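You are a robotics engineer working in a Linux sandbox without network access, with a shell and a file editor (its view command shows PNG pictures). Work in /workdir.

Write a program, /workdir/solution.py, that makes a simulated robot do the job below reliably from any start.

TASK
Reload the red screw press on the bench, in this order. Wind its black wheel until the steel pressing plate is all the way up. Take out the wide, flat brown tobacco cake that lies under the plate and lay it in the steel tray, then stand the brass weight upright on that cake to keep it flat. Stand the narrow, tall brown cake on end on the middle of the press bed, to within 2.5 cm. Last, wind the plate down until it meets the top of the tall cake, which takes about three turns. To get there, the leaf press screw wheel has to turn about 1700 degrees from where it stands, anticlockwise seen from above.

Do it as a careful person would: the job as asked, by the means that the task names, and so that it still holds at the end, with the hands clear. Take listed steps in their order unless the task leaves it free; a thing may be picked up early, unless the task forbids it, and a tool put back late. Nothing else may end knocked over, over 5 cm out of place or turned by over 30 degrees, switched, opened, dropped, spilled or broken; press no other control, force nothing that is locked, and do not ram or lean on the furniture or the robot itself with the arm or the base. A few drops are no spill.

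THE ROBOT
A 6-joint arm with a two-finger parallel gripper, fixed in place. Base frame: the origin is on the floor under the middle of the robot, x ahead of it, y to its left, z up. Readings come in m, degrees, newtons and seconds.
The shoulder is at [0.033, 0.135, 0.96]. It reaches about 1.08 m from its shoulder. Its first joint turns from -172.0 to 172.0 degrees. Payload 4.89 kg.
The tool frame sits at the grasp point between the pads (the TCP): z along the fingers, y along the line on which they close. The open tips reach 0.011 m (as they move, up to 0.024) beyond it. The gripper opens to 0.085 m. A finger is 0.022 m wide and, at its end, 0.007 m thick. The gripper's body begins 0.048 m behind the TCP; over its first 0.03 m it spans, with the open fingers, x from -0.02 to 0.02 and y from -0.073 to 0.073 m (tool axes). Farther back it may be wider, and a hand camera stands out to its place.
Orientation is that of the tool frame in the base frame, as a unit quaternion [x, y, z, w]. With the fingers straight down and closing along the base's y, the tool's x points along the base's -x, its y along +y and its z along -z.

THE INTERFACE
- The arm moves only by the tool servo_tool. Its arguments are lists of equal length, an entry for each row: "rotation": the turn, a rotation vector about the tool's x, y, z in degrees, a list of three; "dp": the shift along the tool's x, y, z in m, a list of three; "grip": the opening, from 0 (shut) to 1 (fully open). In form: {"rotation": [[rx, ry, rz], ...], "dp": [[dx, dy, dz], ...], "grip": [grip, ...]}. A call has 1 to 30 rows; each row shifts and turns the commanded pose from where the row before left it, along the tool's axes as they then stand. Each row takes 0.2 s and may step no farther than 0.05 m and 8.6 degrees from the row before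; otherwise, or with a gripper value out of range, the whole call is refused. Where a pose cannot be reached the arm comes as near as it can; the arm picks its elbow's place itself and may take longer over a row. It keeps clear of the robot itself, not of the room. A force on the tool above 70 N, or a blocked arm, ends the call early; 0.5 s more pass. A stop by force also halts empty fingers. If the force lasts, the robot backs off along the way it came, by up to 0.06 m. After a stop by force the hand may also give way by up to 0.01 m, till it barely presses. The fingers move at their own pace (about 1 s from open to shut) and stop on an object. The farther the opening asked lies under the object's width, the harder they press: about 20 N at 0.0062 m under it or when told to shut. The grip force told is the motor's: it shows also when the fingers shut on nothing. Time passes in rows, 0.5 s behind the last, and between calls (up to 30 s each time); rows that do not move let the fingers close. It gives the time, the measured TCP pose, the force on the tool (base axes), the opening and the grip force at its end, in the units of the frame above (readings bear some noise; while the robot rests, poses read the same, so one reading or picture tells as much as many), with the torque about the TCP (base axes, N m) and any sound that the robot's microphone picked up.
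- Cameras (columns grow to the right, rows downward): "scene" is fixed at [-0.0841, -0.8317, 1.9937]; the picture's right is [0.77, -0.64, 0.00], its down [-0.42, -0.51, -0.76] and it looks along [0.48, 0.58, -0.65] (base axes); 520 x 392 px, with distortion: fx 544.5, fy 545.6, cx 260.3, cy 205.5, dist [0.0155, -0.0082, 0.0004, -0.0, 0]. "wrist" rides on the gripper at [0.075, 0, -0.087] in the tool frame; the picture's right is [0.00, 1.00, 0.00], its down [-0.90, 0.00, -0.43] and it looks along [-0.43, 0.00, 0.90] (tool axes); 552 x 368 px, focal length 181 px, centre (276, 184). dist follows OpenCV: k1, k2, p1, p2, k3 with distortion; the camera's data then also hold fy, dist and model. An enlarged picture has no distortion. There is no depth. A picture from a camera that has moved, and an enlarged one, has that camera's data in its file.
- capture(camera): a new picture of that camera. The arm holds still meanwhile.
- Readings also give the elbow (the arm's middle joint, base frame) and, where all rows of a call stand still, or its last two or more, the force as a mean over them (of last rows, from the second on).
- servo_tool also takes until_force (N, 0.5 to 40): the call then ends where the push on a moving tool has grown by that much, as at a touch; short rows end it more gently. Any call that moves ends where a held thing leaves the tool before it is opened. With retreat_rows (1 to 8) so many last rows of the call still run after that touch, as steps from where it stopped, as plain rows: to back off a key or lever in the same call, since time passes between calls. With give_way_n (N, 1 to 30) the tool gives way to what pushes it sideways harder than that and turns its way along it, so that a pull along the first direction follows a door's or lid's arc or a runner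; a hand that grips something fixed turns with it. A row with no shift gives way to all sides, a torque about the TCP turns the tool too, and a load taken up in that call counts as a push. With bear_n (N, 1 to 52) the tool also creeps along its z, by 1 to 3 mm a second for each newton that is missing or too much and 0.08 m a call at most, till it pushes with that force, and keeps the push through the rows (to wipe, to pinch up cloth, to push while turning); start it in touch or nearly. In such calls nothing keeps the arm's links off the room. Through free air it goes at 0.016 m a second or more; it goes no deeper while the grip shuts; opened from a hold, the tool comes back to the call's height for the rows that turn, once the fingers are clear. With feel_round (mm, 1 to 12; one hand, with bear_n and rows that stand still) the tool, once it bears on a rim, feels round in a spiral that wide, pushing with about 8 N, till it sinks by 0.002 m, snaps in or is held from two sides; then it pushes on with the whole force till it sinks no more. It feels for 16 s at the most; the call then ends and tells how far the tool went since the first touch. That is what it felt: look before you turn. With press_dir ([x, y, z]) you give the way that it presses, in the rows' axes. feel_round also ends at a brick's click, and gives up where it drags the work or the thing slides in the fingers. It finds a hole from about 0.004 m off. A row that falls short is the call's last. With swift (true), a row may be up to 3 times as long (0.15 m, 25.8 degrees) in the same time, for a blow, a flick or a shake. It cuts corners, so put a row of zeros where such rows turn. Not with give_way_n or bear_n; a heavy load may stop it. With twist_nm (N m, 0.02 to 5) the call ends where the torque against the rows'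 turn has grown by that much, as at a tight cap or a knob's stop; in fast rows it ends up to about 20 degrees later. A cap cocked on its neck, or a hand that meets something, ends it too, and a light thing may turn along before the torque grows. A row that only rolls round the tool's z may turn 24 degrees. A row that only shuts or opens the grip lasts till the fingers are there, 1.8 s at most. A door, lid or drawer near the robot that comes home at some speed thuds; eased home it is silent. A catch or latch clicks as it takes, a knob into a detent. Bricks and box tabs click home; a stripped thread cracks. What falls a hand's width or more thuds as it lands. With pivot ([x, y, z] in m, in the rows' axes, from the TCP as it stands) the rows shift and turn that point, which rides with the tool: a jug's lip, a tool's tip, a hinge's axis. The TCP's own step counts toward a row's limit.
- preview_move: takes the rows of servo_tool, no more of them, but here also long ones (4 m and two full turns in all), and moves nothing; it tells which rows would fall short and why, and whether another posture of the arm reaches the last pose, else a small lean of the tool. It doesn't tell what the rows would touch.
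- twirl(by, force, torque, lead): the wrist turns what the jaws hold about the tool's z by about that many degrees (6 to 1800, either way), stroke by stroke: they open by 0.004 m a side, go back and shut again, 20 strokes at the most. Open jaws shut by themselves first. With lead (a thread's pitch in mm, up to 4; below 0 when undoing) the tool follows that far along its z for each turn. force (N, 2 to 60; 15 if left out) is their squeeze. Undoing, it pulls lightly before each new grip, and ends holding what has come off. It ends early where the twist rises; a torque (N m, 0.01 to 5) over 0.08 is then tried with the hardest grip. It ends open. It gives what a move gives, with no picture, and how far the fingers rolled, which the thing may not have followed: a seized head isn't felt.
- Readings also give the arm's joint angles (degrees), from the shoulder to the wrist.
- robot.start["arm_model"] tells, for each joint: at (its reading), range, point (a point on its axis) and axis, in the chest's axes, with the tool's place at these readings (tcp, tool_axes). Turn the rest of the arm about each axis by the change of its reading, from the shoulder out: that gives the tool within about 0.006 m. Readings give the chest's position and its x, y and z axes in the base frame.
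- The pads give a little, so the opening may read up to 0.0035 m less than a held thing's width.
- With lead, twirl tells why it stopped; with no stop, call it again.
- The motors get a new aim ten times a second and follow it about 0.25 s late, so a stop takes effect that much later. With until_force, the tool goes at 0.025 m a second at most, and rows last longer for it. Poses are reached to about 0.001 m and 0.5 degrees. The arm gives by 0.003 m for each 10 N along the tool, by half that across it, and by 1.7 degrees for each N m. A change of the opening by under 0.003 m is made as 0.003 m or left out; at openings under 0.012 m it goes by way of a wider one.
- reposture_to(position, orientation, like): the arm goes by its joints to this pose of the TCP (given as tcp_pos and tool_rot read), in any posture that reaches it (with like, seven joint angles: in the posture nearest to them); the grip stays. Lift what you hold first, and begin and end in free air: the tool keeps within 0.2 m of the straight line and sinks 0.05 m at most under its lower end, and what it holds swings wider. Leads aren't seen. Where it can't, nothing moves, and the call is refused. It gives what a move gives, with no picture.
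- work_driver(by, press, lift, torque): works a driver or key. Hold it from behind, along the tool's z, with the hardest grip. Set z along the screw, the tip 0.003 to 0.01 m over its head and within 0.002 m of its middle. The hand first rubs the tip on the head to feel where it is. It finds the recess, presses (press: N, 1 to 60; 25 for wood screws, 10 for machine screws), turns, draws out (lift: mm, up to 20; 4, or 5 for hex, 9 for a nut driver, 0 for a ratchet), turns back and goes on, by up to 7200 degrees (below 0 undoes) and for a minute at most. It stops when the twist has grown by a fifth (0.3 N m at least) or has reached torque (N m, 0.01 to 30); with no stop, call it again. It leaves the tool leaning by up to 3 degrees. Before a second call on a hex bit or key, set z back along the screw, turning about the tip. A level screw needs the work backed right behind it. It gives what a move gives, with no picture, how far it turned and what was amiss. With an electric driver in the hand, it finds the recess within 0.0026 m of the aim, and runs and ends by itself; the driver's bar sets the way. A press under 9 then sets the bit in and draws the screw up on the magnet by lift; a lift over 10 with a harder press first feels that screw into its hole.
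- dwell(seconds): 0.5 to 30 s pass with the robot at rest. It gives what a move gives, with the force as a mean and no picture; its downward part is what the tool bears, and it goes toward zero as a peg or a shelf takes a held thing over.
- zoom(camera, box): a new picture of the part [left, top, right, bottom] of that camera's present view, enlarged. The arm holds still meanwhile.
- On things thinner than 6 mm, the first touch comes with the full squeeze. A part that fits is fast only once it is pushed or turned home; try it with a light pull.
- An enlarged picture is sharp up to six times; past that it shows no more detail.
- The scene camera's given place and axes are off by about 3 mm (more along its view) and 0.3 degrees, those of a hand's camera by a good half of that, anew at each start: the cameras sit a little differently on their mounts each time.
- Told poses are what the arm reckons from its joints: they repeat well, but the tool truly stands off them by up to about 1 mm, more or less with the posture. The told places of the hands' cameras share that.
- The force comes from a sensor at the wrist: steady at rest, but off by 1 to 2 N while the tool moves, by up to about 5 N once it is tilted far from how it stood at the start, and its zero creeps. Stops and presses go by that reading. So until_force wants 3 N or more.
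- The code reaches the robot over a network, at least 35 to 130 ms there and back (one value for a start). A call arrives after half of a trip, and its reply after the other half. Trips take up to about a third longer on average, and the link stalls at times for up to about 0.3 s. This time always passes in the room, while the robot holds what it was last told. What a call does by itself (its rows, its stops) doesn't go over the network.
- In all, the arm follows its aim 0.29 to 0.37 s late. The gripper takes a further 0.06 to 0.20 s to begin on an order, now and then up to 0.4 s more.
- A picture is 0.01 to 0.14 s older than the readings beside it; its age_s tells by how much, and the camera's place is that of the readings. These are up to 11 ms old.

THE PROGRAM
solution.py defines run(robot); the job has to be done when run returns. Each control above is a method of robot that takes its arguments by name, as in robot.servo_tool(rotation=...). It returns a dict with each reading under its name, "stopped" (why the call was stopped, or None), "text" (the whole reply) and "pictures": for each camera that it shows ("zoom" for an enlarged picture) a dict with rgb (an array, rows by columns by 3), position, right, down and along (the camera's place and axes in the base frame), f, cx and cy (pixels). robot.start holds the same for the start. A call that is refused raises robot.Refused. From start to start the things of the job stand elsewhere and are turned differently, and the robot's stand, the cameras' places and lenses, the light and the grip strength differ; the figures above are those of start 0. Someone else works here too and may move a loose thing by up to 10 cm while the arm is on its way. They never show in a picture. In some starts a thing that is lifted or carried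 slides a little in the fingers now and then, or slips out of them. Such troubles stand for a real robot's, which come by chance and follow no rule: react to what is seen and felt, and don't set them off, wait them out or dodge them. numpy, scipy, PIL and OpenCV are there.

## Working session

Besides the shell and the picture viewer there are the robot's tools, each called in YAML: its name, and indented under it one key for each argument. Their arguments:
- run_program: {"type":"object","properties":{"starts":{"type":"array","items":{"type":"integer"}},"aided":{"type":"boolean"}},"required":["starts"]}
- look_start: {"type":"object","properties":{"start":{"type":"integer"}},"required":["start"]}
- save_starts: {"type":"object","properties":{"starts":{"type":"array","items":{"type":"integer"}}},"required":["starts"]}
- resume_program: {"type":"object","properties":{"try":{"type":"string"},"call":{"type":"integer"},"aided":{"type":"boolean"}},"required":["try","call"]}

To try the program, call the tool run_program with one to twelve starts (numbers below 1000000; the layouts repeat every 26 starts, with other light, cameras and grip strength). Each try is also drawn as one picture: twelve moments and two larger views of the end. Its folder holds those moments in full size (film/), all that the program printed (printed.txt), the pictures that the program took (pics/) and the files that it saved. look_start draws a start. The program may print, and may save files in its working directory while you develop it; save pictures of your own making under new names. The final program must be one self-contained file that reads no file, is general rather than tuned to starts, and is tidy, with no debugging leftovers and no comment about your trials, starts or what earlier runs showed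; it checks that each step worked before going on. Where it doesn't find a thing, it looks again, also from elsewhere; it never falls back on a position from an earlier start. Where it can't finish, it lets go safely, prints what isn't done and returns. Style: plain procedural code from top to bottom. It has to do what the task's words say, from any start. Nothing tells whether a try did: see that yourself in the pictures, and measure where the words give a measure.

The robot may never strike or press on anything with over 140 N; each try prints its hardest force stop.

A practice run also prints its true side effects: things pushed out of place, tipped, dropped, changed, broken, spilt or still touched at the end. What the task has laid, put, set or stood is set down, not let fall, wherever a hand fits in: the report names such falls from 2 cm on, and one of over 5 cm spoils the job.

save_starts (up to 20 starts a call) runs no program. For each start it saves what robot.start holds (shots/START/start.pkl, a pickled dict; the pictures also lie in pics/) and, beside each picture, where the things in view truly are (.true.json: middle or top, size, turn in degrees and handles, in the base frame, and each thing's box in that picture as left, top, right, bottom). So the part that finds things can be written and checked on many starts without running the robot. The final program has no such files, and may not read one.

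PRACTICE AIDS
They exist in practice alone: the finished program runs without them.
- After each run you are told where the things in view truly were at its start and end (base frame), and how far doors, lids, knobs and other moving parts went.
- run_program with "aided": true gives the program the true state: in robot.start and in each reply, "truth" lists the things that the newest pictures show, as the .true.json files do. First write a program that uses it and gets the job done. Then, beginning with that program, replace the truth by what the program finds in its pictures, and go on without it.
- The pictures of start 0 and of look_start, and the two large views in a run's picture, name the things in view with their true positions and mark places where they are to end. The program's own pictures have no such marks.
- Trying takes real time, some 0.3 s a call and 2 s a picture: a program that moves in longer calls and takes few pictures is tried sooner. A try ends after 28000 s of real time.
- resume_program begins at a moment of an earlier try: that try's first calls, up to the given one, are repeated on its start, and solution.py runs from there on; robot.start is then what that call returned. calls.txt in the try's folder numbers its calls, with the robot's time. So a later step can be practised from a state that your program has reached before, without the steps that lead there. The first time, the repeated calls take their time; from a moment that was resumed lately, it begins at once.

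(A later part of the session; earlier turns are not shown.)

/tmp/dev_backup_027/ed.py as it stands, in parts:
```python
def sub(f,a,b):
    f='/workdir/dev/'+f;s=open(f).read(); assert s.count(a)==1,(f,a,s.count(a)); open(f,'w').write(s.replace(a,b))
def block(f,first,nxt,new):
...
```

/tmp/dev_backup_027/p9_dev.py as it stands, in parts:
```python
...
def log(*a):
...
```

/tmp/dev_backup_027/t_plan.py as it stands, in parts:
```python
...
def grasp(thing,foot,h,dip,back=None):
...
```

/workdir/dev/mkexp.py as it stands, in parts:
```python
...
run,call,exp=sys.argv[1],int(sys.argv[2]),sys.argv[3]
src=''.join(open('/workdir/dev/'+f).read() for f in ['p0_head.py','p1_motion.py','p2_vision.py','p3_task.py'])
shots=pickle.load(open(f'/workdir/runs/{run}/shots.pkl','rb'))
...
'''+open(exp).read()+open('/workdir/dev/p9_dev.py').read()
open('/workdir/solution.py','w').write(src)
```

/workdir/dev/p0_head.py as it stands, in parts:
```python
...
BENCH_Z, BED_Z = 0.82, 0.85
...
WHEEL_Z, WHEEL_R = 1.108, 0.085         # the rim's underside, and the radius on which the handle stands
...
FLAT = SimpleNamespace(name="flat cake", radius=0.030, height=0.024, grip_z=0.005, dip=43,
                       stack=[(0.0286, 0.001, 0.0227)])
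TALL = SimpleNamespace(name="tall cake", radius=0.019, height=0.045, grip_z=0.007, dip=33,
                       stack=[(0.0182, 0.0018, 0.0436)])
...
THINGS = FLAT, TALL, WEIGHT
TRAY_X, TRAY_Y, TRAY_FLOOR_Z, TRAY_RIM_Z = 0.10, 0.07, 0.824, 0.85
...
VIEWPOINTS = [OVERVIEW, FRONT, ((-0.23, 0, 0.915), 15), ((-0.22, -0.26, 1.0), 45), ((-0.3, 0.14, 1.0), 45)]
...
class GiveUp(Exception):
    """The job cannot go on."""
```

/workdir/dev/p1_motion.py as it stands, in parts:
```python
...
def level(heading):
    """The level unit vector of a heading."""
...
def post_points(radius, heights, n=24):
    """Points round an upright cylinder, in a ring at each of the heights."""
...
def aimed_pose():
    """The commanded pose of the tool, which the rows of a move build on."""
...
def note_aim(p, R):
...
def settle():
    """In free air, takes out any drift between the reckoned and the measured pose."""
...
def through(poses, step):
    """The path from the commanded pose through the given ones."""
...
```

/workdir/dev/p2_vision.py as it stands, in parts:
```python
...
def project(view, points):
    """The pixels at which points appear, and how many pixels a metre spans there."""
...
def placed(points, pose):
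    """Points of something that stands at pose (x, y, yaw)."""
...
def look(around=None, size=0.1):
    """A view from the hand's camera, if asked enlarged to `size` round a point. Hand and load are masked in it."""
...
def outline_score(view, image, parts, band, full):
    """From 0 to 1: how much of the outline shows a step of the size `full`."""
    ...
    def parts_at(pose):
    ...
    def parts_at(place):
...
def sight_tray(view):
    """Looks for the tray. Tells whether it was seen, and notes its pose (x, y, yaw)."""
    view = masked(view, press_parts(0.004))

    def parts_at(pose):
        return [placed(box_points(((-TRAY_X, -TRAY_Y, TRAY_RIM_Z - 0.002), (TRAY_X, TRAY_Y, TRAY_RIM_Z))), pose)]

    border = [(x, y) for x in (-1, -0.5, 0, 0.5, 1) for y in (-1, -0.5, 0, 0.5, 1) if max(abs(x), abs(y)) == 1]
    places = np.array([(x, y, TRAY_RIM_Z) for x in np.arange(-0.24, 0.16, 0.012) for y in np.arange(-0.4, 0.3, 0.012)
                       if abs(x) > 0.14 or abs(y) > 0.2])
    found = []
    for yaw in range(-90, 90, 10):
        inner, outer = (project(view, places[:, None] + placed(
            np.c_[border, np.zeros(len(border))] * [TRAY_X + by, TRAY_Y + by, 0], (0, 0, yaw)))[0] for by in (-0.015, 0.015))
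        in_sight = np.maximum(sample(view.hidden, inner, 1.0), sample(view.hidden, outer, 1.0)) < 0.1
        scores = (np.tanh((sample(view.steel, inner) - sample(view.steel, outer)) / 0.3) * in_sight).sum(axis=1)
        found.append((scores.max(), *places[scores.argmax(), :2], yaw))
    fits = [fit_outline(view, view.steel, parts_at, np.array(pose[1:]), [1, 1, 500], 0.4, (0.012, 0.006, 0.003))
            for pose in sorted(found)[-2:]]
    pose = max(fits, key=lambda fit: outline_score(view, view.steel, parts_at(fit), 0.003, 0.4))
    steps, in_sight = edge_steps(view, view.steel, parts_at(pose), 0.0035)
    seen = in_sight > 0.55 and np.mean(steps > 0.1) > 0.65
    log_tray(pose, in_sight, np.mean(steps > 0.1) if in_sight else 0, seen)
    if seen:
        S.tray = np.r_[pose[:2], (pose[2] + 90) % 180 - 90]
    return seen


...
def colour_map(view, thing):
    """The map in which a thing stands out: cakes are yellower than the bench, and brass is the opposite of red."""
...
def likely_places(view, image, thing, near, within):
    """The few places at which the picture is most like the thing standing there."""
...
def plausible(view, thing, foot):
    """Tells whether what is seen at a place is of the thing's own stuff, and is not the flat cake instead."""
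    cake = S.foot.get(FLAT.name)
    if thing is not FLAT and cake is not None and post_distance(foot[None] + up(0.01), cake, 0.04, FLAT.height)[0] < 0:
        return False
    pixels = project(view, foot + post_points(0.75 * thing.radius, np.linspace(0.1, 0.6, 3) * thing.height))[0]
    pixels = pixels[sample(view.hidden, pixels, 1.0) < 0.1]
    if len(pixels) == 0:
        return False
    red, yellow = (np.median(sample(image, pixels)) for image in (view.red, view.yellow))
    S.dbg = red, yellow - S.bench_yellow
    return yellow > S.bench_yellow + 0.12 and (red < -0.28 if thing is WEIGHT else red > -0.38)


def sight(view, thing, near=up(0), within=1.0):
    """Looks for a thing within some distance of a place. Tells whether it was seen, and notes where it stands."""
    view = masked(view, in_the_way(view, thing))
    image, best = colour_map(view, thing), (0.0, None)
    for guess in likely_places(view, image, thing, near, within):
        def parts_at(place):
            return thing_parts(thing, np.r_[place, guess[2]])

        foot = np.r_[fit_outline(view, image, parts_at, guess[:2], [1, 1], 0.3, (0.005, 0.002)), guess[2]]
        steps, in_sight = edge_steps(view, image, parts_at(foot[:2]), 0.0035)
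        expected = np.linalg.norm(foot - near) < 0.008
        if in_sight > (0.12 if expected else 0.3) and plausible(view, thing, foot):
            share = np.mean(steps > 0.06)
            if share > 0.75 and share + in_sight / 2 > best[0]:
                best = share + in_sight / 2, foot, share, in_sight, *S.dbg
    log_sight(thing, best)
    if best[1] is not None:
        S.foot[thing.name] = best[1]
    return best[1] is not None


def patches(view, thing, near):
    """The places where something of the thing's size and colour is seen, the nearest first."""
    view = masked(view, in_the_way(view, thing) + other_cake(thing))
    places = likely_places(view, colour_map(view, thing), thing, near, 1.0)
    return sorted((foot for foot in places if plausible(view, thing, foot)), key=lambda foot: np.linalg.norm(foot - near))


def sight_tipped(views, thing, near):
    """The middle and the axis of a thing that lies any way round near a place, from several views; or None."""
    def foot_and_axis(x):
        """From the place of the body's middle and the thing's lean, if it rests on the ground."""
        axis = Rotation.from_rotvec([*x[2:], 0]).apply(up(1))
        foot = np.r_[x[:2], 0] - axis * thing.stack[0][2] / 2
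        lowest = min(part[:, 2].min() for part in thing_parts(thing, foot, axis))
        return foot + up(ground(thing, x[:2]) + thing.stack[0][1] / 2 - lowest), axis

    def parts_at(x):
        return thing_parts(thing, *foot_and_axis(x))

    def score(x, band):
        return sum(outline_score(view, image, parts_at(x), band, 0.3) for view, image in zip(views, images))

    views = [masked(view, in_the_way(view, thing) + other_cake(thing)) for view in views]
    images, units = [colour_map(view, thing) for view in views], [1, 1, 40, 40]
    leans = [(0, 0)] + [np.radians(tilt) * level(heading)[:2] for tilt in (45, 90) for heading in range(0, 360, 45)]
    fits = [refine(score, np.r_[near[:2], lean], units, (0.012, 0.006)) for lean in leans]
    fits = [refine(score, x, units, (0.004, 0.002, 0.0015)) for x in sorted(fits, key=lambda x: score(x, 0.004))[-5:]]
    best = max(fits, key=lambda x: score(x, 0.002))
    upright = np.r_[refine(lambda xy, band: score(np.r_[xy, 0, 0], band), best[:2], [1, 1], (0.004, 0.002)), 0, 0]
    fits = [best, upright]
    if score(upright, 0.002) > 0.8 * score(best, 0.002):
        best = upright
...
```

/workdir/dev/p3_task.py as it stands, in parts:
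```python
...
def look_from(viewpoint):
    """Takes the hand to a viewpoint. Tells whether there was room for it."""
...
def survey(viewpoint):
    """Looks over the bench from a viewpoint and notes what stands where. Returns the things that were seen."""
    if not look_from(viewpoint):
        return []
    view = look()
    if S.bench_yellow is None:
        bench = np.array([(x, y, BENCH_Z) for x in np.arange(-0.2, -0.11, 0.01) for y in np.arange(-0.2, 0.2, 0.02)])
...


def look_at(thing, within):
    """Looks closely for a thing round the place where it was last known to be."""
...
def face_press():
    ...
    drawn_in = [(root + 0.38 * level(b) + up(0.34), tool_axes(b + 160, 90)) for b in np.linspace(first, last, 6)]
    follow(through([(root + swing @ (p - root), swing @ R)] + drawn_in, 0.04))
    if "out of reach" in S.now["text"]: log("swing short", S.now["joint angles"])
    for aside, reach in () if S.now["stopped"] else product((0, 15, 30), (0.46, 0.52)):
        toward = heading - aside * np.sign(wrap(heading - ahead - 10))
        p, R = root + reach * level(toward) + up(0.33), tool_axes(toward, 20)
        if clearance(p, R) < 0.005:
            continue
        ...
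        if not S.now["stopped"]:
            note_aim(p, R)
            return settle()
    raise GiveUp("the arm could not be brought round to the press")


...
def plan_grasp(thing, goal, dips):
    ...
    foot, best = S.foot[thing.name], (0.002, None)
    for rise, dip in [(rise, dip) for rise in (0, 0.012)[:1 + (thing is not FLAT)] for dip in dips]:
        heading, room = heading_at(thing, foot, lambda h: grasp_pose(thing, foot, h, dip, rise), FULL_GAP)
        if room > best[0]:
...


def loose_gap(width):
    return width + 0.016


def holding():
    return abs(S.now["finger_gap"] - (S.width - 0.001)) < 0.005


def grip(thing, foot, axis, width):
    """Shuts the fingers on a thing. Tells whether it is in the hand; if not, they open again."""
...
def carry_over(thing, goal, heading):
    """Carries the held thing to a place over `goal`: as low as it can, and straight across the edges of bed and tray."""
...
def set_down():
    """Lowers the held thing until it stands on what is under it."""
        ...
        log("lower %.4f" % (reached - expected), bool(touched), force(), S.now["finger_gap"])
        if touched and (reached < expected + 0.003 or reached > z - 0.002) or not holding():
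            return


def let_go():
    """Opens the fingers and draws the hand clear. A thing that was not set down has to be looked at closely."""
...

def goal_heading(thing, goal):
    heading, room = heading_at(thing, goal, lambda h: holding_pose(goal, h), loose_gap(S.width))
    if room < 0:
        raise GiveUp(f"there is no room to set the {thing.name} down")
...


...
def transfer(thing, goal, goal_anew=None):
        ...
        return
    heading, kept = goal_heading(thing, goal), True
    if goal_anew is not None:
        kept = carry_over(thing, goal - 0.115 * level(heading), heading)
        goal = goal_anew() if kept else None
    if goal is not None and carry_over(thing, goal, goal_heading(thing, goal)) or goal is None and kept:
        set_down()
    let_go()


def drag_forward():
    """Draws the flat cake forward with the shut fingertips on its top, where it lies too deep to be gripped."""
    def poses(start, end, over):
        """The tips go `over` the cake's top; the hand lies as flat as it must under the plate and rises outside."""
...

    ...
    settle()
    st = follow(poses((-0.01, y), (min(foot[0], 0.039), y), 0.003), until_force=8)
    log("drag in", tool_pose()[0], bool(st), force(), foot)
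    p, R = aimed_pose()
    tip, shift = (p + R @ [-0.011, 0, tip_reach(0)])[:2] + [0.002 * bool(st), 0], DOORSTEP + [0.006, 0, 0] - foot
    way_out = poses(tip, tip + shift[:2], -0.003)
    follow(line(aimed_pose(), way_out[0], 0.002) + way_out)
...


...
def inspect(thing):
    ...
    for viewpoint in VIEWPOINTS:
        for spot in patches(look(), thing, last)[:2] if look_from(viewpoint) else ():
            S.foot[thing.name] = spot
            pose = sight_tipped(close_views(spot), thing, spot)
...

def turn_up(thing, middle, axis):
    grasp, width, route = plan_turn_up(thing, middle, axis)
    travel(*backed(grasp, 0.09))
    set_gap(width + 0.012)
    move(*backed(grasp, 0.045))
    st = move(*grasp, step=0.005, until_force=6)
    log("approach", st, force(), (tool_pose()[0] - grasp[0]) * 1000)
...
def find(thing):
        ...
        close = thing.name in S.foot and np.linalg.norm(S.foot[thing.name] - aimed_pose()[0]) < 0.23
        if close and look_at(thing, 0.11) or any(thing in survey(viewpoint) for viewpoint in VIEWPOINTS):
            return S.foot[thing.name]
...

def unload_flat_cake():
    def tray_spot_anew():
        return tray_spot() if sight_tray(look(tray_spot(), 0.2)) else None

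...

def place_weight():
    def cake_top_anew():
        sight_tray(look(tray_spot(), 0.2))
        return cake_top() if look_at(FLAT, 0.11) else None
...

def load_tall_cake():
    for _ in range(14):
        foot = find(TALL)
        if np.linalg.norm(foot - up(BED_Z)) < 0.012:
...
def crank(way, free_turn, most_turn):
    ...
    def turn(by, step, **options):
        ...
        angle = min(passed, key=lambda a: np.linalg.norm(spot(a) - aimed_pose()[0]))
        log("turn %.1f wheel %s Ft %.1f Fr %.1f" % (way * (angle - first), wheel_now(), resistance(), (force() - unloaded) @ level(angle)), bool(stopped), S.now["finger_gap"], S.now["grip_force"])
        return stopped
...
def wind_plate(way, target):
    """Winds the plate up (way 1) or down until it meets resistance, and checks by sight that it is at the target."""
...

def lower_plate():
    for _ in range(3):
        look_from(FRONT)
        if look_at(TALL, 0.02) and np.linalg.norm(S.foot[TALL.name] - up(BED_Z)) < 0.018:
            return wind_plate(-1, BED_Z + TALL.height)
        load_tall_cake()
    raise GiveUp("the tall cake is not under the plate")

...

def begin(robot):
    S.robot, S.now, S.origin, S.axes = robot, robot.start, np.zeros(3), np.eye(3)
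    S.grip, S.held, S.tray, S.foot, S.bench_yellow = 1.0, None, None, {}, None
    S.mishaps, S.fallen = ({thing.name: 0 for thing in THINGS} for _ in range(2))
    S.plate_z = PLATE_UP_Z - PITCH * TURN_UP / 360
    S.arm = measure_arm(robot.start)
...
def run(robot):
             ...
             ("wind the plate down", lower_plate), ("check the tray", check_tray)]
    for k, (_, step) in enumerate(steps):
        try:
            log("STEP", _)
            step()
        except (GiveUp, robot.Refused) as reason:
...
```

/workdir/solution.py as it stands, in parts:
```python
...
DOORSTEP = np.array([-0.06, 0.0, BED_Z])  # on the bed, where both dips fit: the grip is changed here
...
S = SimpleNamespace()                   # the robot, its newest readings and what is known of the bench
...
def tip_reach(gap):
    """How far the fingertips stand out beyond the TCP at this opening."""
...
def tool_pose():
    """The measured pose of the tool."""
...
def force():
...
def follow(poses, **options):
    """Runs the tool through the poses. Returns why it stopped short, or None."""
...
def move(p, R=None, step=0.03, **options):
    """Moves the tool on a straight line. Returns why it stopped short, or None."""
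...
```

```bash
cd /workdir; cp -r dev /tmp/dev_backup_037; cat dev/ed.py; cat > dev/final.py <<'EOF'
"""Builds the final solution.py from p0..p3 without the logging."""
import ast, sys
src = "".join(open(f"/workdir/dev/{n}.py").read() for n in ("p0_head", "p1_motion", "p2_vision", "p3_task"))
def is_log(n):
    return isinstance(n, ast.Expr) and isinstance(n.value, ast.Call) and isinstance(n.value.func, ast.Name) and n.value.func.id.startswith("log")
drop = set()
for n in ast.walk(ast.parse(src)):
    if is_log(n): drop |= set(range(n.lineno, n.end_lineno + 1))
lines = [l for k, l in enumerate(src.split("\n"), 1) if k not in drop and "# DEV" not in l]
out = "\n".join(lines)
for a, b in [(", foot, share, in_sight, *S.dbg", ", foot"), ("    st = move(*grasp", "    move(*grasp")]:
    assert out.count(a) == 1, a
    out = out.replace(a, b)
open(sys.argv[1] if len(sys.argv) > 1 else "/workdir/solution.py", "w").write(out)
EOF
python3 - <<'EOF'
import sys; sys.path.insert(0,'/workdir/dev')
import os; os.chdir('/workdir/dev')
def sub(f,a,b):
    s=open(f).read(); assert s.count(a)==1,(f,a,s.count(a)); open(f,'w').write(s.replace(a,b))
sub('p2_vision.py','    S.dbg = red, yellow - S.bench_yellow\n','    S.dbg = red, yellow - S.bench_yellow  # DEV\n')
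sub('p2_vision.py','    fits = [best, upright]\n','    fits = [best, upright]  # DEV\n')
sub('p3_task.py','    st = follow(poses((-0.01, y)','    touched = follow(poses((-0.01, y)')
sub('p3_task.py','tool_pose()[0], bool(st), force(), foot)','tool_pose()[0], bool(touched), force(), foot)')
sub('p3_task.py','''    tip, shift = (p + R @ [-0.011, 0, tip_reach(0)])[:2] + [0.002 * bool(st), 0], DOORSTEP + [0.006, 0, 0] - foot
''','''    tip = (p + R @ [-0.011, 0, tip_reach(0)])[:2] + [0.002 if touched else 0, 0]
    shift = DOORSTEP + [0.006, 0, 0] - foot
''')
EOF
python3 dev/final.py /tmp/final.py; python3 -m py_compile /tmp/final.py; wc /tmp/final.py; awk 'length>120{print FNR": "length": "$0}' /tmp/final.py; grep -n "log" /tmp/final.py
```

```text
def sub(f,a,b):
    f='/workdir/dev/'+f;s=open(f).read(); assert s.count(a)==1,(f,a,s.count(a)); open(f,'w').write(s.replace(a,b))
def block(f,first,nxt,new):
    f='/workdir/dev/'+f;s=open(f).read();a=s.index(first);b=s.index(nxt,a+1);open(f,'w').write(s[:a]+new+s[b:])
 1378  8041 62021 /tmp/final.py
548: 122:     guess = max(post_points(WHEEL_R, [0], 120)[:, :2], key=lambda p: outline_score(view, bright, parts_at(p), 0.008, 0.5))
578: 125:             np.c_[border, np.zeros(len(border))] * [TRAY_X + by, TRAY_Y + by, 0], (0, 0, yaw)))[0] for by in (-0.015, 0.015))
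693: 122:     return sorted((foot for foot in places if plausible(view, thing, foot)), key=lambda foot: np.linalg.norm(foot - near))
927: 121:     """Carries the held thing to a place over `goal`: as low as it can, and straight across the edges of bed and tray."""
1018: 122:         return [(np.r_[tip, BED_Z + FLAT.height + over] - R @ [-0.011, 0, tip_reach(0)], R) for tip, R in zip(tips, axes)]
1144: 124:     if np.linalg.norm(aimed_pose()[0] - grasp[0]) > 0.007 or not grip(thing, middle - axis * thing.height / 2, axis, width):
1359: 122:     S.camera = SimpleNamespace(place=(wrist["position"] - p) @ R, f=wrist["f"], frame=np.array(wrist["rgb"].shape[1::-1]),
367:    r, g, b = np.log(cv2.GaussianBlur(picture["rgb"].astype(np.float32), (0, 0), 1.0) + 4).transpose(2, 0, 1)
```

```bash
cd /workdir/dev; python3 - <<'EOF'
from ed import sub, block
# ---- p2
sub('p2_vision.py','''    guess = max(post_points(WHEEL_R, [0], 120)[:, :2], key=lambda p: outline_score(view, bright, parts_at(p), 0.008, 0.5))
''','''    circle = post_points(WHEEL_R, [0], 120)[:, :2]
    guess = max(circle, key=lambda p: outline_score(view, bright, parts_at(p), 0.008, 0.5))
''')
sub('p2_vision.py','''    border = [(x, y) for x in (-1, -0.5, 0, 0.5, 1) for y in (-1, -0.5, 0, 0.5, 1) if max(abs(x), abs(y)) == 1]
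''','''    border = np.array([(x, y, 0) for x, y in product((-1, -0.5, 0, 0.5, 1), repeat=2) if max(abs(x), abs(y)) == 1])
''')
sub('p2_vision.py','''        inner, outer = (project(view, places[:, None] + placed(
            np.c_[border, np.zeros(len(border))] * [TRAY_X + by, TRAY_Y + by, 0], (0, 0, yaw)))[0] for by in (-0.015, 0.015))
''','''        rims = (placed(border * [TRAY_X + by, TRAY_Y + by, 0], (0, 0, yaw)) for by in (-0.015, 0.015))
        inner, outer = (project(view, places[:, None] + rim)[0] for rim in rims)
''')
sub('p2_vision.py','''    places = likely_places(view, colour_map(view, thing), thing, near, 1.0)
    return sorted((foot for foot in places if plausible(view, thing, foot)), key=lambda foot: np.linalg.norm(foot - near))
''','''    places = likely_places(view, colour_map(view, thing), thing, near, 1.0)
    places = [foot for foot in places if plausible(view, thing, foot)]
    return sorted(places, key=lambda foot: np.linalg.norm(foot - near))
''')
# ---- p3
sub('p3_task.py','''    """Carries the held thing to a place over `goal`: as low as it can, and straight across the edges of bed and tray."""''',
'''    """Carries the held thing to a place over `goal`: low, and straight across the edges of bed and tray."""''')
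sub('p3_task.py','''        return [(np.r_[tip, BED_Z + FLAT.height + over] - R @ [-0.011, 0, tip_reach(0)], R) for tip, R in zip(tips, axes)]

    foot = S.foot[FLAT.name]
''','''        return [(np.r_[tip, BED_Z + FLAT.height + over] - R @ tip_edge, R) for tip, R in zip(tips, axes)]

    foot, tip_edge = S.foot[FLAT.name], np.array([-0.011, 0, tip_reach(0)])
''')
sub('p3_task.py','''    tip = (p + R @ [-0.011, 0, tip_reach(0)])[:2] + [0.002 if touched else 0, 0]''','''    tip = (p + R @ tip_edge)[:2] + [0.002 if touched else 0, 0]''')
sub('p3_task.py','''def turn_up(thing, middle, axis):
''','''def turn_up(thing, middle, axis):
    """Takes a tipped thing and sets it down on the open bench, upright if the hand can turn it so."""
''')
sub('p3_task.py','''    if np.linalg.norm(aimed_pose()[0] - grasp[0]) > 0.007 or not grip(thing, middle - axis * thing.height / 2, axis, width):
''','''    arrived = np.linalg.norm(aimed_pose()[0] - grasp[0]) <= 0.007
    if not (arrived and grip(thing, middle - axis * thing.height / 2, axis, width)):
''')
sub('p3_task.py','''    S.camera = SimpleNamespace(place=(wrist["position"] - p) @ R, f=wrist["f"], frame=np.array(wrist["rgb"].shape[1::-1]),
                               axes=R.T @ np.column_stack([wrist["right"], wrist["down"], wrist["along"]]))
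''','''    S.camera = SimpleNamespace(
        place=(wrist["position"] - p) @ R, axes=R.T @ np.column_stack([wrist["right"], wrist["down"], wrist["along"]]),
        f=wrist["f"], frame=np.array(wrist["rgb"].shape[1::-1]))
''')
sub('p3_task.py','''    S.grip, S.held, S.tray, S.foot, S.bench_yellow = 1.0, None, None, {}, None
    S.mishaps, S.fallen = ({thing.name: 0 for thing in THINGS} for _ in range(2))
''','''    S.grip, S.held, S.tray, S.bench_yellow = 1.0, None, None, None
    S.foot = {}                                             # where each loose thing was last seen or left
    S.mishaps = {thing.name: 0 for thing in THINGS}         # from 2 on, a thing may have tipped over
    S.fallen = {thing.name: False for thing in THINGS}      # it left the hand before it was set down
''')
sub('p3_task.py','''def begin(robot):
''','''def begin(robot):
    """Notes the robot's build and its first readings. Until the press is found, the working frame is the base's."""
''')
sub('p3_task.py','''    follow(through([(root + swing @ (p - root), swing @ R)] + drawn_in, 0.04))
    if "out of reach" in S.now["text"]: log("swing short", S.now["joint angles"])
    for aside, reach in () if S.now["stopped"] else product((0, 15, 30), (0.46, 0.52)):
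''','''    follow(through([(root + swing @ (p - root), swing @ R)] + drawn_in, 0.04))
    if "out of reach" in S.now["text"]: log("swing short", S.now["joint angles"])
    if S.now["stopped"]:
        raise GiveUp("the arm was stopped on its way to the press: " + S.now["stopped"])
    for aside, reach in product((0, 15, 30), (0.46, 0.52)):
''')
sub('p3_task.py','''            note_aim(p, R)
            return settle()
''','''            note_aim(p, R)
            settle()
            return
''')
sub('p3_task.py','''    for rise, dip in [(rise, dip) for rise in (0, 0.012)[:1 + (thing is not FLAT)] for dip in dips]:
''','''    for rise, dip in product([0] if thing is FLAT else [0, 0.012], dips):
''')
sub('p3_task.py','''    heading, kept = goal_heading(thing, goal), True
    if goal_anew is not None:
        kept = carry_over(thing, goal - 0.115 * level(heading), heading)
        goal = goal_anew() if kept else None
    if goal is not None and carry_over(thing, goal, goal_heading(thing, goal)) or goal is None and kept:
        set_down()
    let_go()
''','''    heading, kept = goal_heading(thing, goal), True
    if goal_anew is not None:
        kept = carry_over(thing, goal - 0.115 * level(heading), heading)
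        goal = goal_anew() if kept else None
    if goal is not None:
        kept = carry_over(thing, goal, goal_heading(thing, goal))
    if kept:
        set_down()
    let_go()
''')
sub('p3_task.py','''        for spot in patches(look(), thing, last)[:2] if look_from(viewpoint) else ():
''','''        if not look_from(viewpoint):
            continue
        for spot in patches(look(), thing, last)[:2]:
''')
sub('p3_task.py','''        if close and look_at(thing, 0.11) or any(thing in survey(viewpoint) for viewpoint in VIEWPOINTS):''',
'''        if (close and look_at(thing, 0.11)) or any(thing in survey(viewpoint) for viewpoint in VIEWPOINTS):''')
sub('p3_task.py','''        if touched and (reached < expected + 0.003 or reached > z - 0.002) or not holding():
''','''        landed = touched and (reached < expected + 0.003 or reached > z - 0.002)
        if landed or not holding():
''')
sub('p3_task.py','''            return wind_plate(-1, BED_Z + TALL.height)
''','''            wind_plate(-1, BED_Z + TALL.height)
            return
''')
sub('p3_task.py','''def lower_plate():
''','''def lower_plate():
    """Winds the plate down onto the tall cake, once that is seen to stand on the middle of the bed."""
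''')
sub('p3_task.py','''def unload_flat_cake():
''','''def unload_flat_cake():
    """Brings the flat cake out from under the plate and into the tray, until it is seen to lie there."""
''')
sub('p3_task.py','''def place_weight():
''','''def place_weight():
    """Stands the weight on the flat cake, until it is seen to stand there."""
''')
sub('p3_task.py','''def load_tall_cake():
''','''def load_tall_cake():
    """Brings the tall cake onto the bed and under the plate, until it is seen to stand in the middle."""
''')
sub('p3_task.py','''def goal_heading(thing, goal):
''','''def goal_heading(thing, goal):
    """The heading with which the held thing is best set down on `goal`."""
''')
sub('p3_task.py','''def loose_gap(width):
''','''def loose_gap(width):
    """The opening at which the pads are just clear of a thing."""
''')
sub('p3_task.py','''def holding():
''','''def holding():
    """Tells whether the fingers stand as far apart as the thing that they should hold is wide."""
''')
sub('p3_task.py','''    for k, (_, step) in enumerate(steps):
        try:
            log("STEP", _)
''','''    for k, (_, step) in enumerate(steps):
        try:
            log("STEP", steps[k][0])
''')
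sub('p3_task.py','''        log("turn %.1f wheel''','''        log("turn %.1f wheel''')
EOF
cd /workdir; python3 dev/final.py /tmp/final.py; python3 -m py_compile /tmp/final.py; awk 'length>120{print FNR": "length": "$0}' /tmp/final.py; python3 - <<'EOF'
import ast,re
s=open('/tmp/final.py').read(); t=ast.parse(s)
names=[n.name for n in t.body if isinstance(n,(ast.FunctionDef,ast.ClassDef))]+[x.id for n in t.body if isinstance(n,ast.Assign) for tt in n.targets for x in ast.walk(tt) if isinstance(x,ast.Name)]
print([n for n in names if len(re.findall(r'\b'+n+r'\b',s))<2])
# unused locals
for f in ast.walk(t):
    if isinstance(f,ast.FunctionDef):
        st={n.id for n in ast.walk(f) if isinstance(n,ast.Name) and isinstance(n.ctx,ast.Store)}|{a.arg for a in f.args.args}
        ld={n.id for n in ast.walk(f) if isinstance(n,ast.Name) and isinstance(n.ctx,ast.Load)}
        if st-ld-{'_'}: print(f.name,st-ld)
print(set(re.findall(r'\bS\.(\w+)',s)))
import builtins
alln={n.id for n in ast.walk(t) if isinstance(n,ast.Name) and isinstance(n.ctx,ast.Store)}|set(names)|{a.arg for f in ast.walk(t) if isinstance(f,(ast.FunctionDef,ast.Lambda)) for a in f.args.args}|{f.name for f in ast.walk(t) if isinstance(f,ast.FunctionDef)}
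print({n.id for n in ast.walk(t) if isinstance(n,ast.Name)}-alln-set(dir(builtins)))
EOF
```

```text
['run']
{'fallen', 'arm', 'foot', 'camera', 'plate_z', 'held', 'aim', 'tray', 'width', 'mishaps', 'now', 'bench_yellow', 'robot', 'grip', 'axes', 'origin', 'load'}
{'SimpleNamespace', 'Rotation', 'product', 'np', 'minimize', 'map_coordinates', 'refusal', 'reason', 'cv2'}
```

```bash
cd /workdir; python3 dev/final.py; python3 -m py_compile solution.py; grep -c "truth" solution.py; md5sum solution.py
```

```text
0
d83e1a102dd13299899e4fec7b576fe0  solution.py
```

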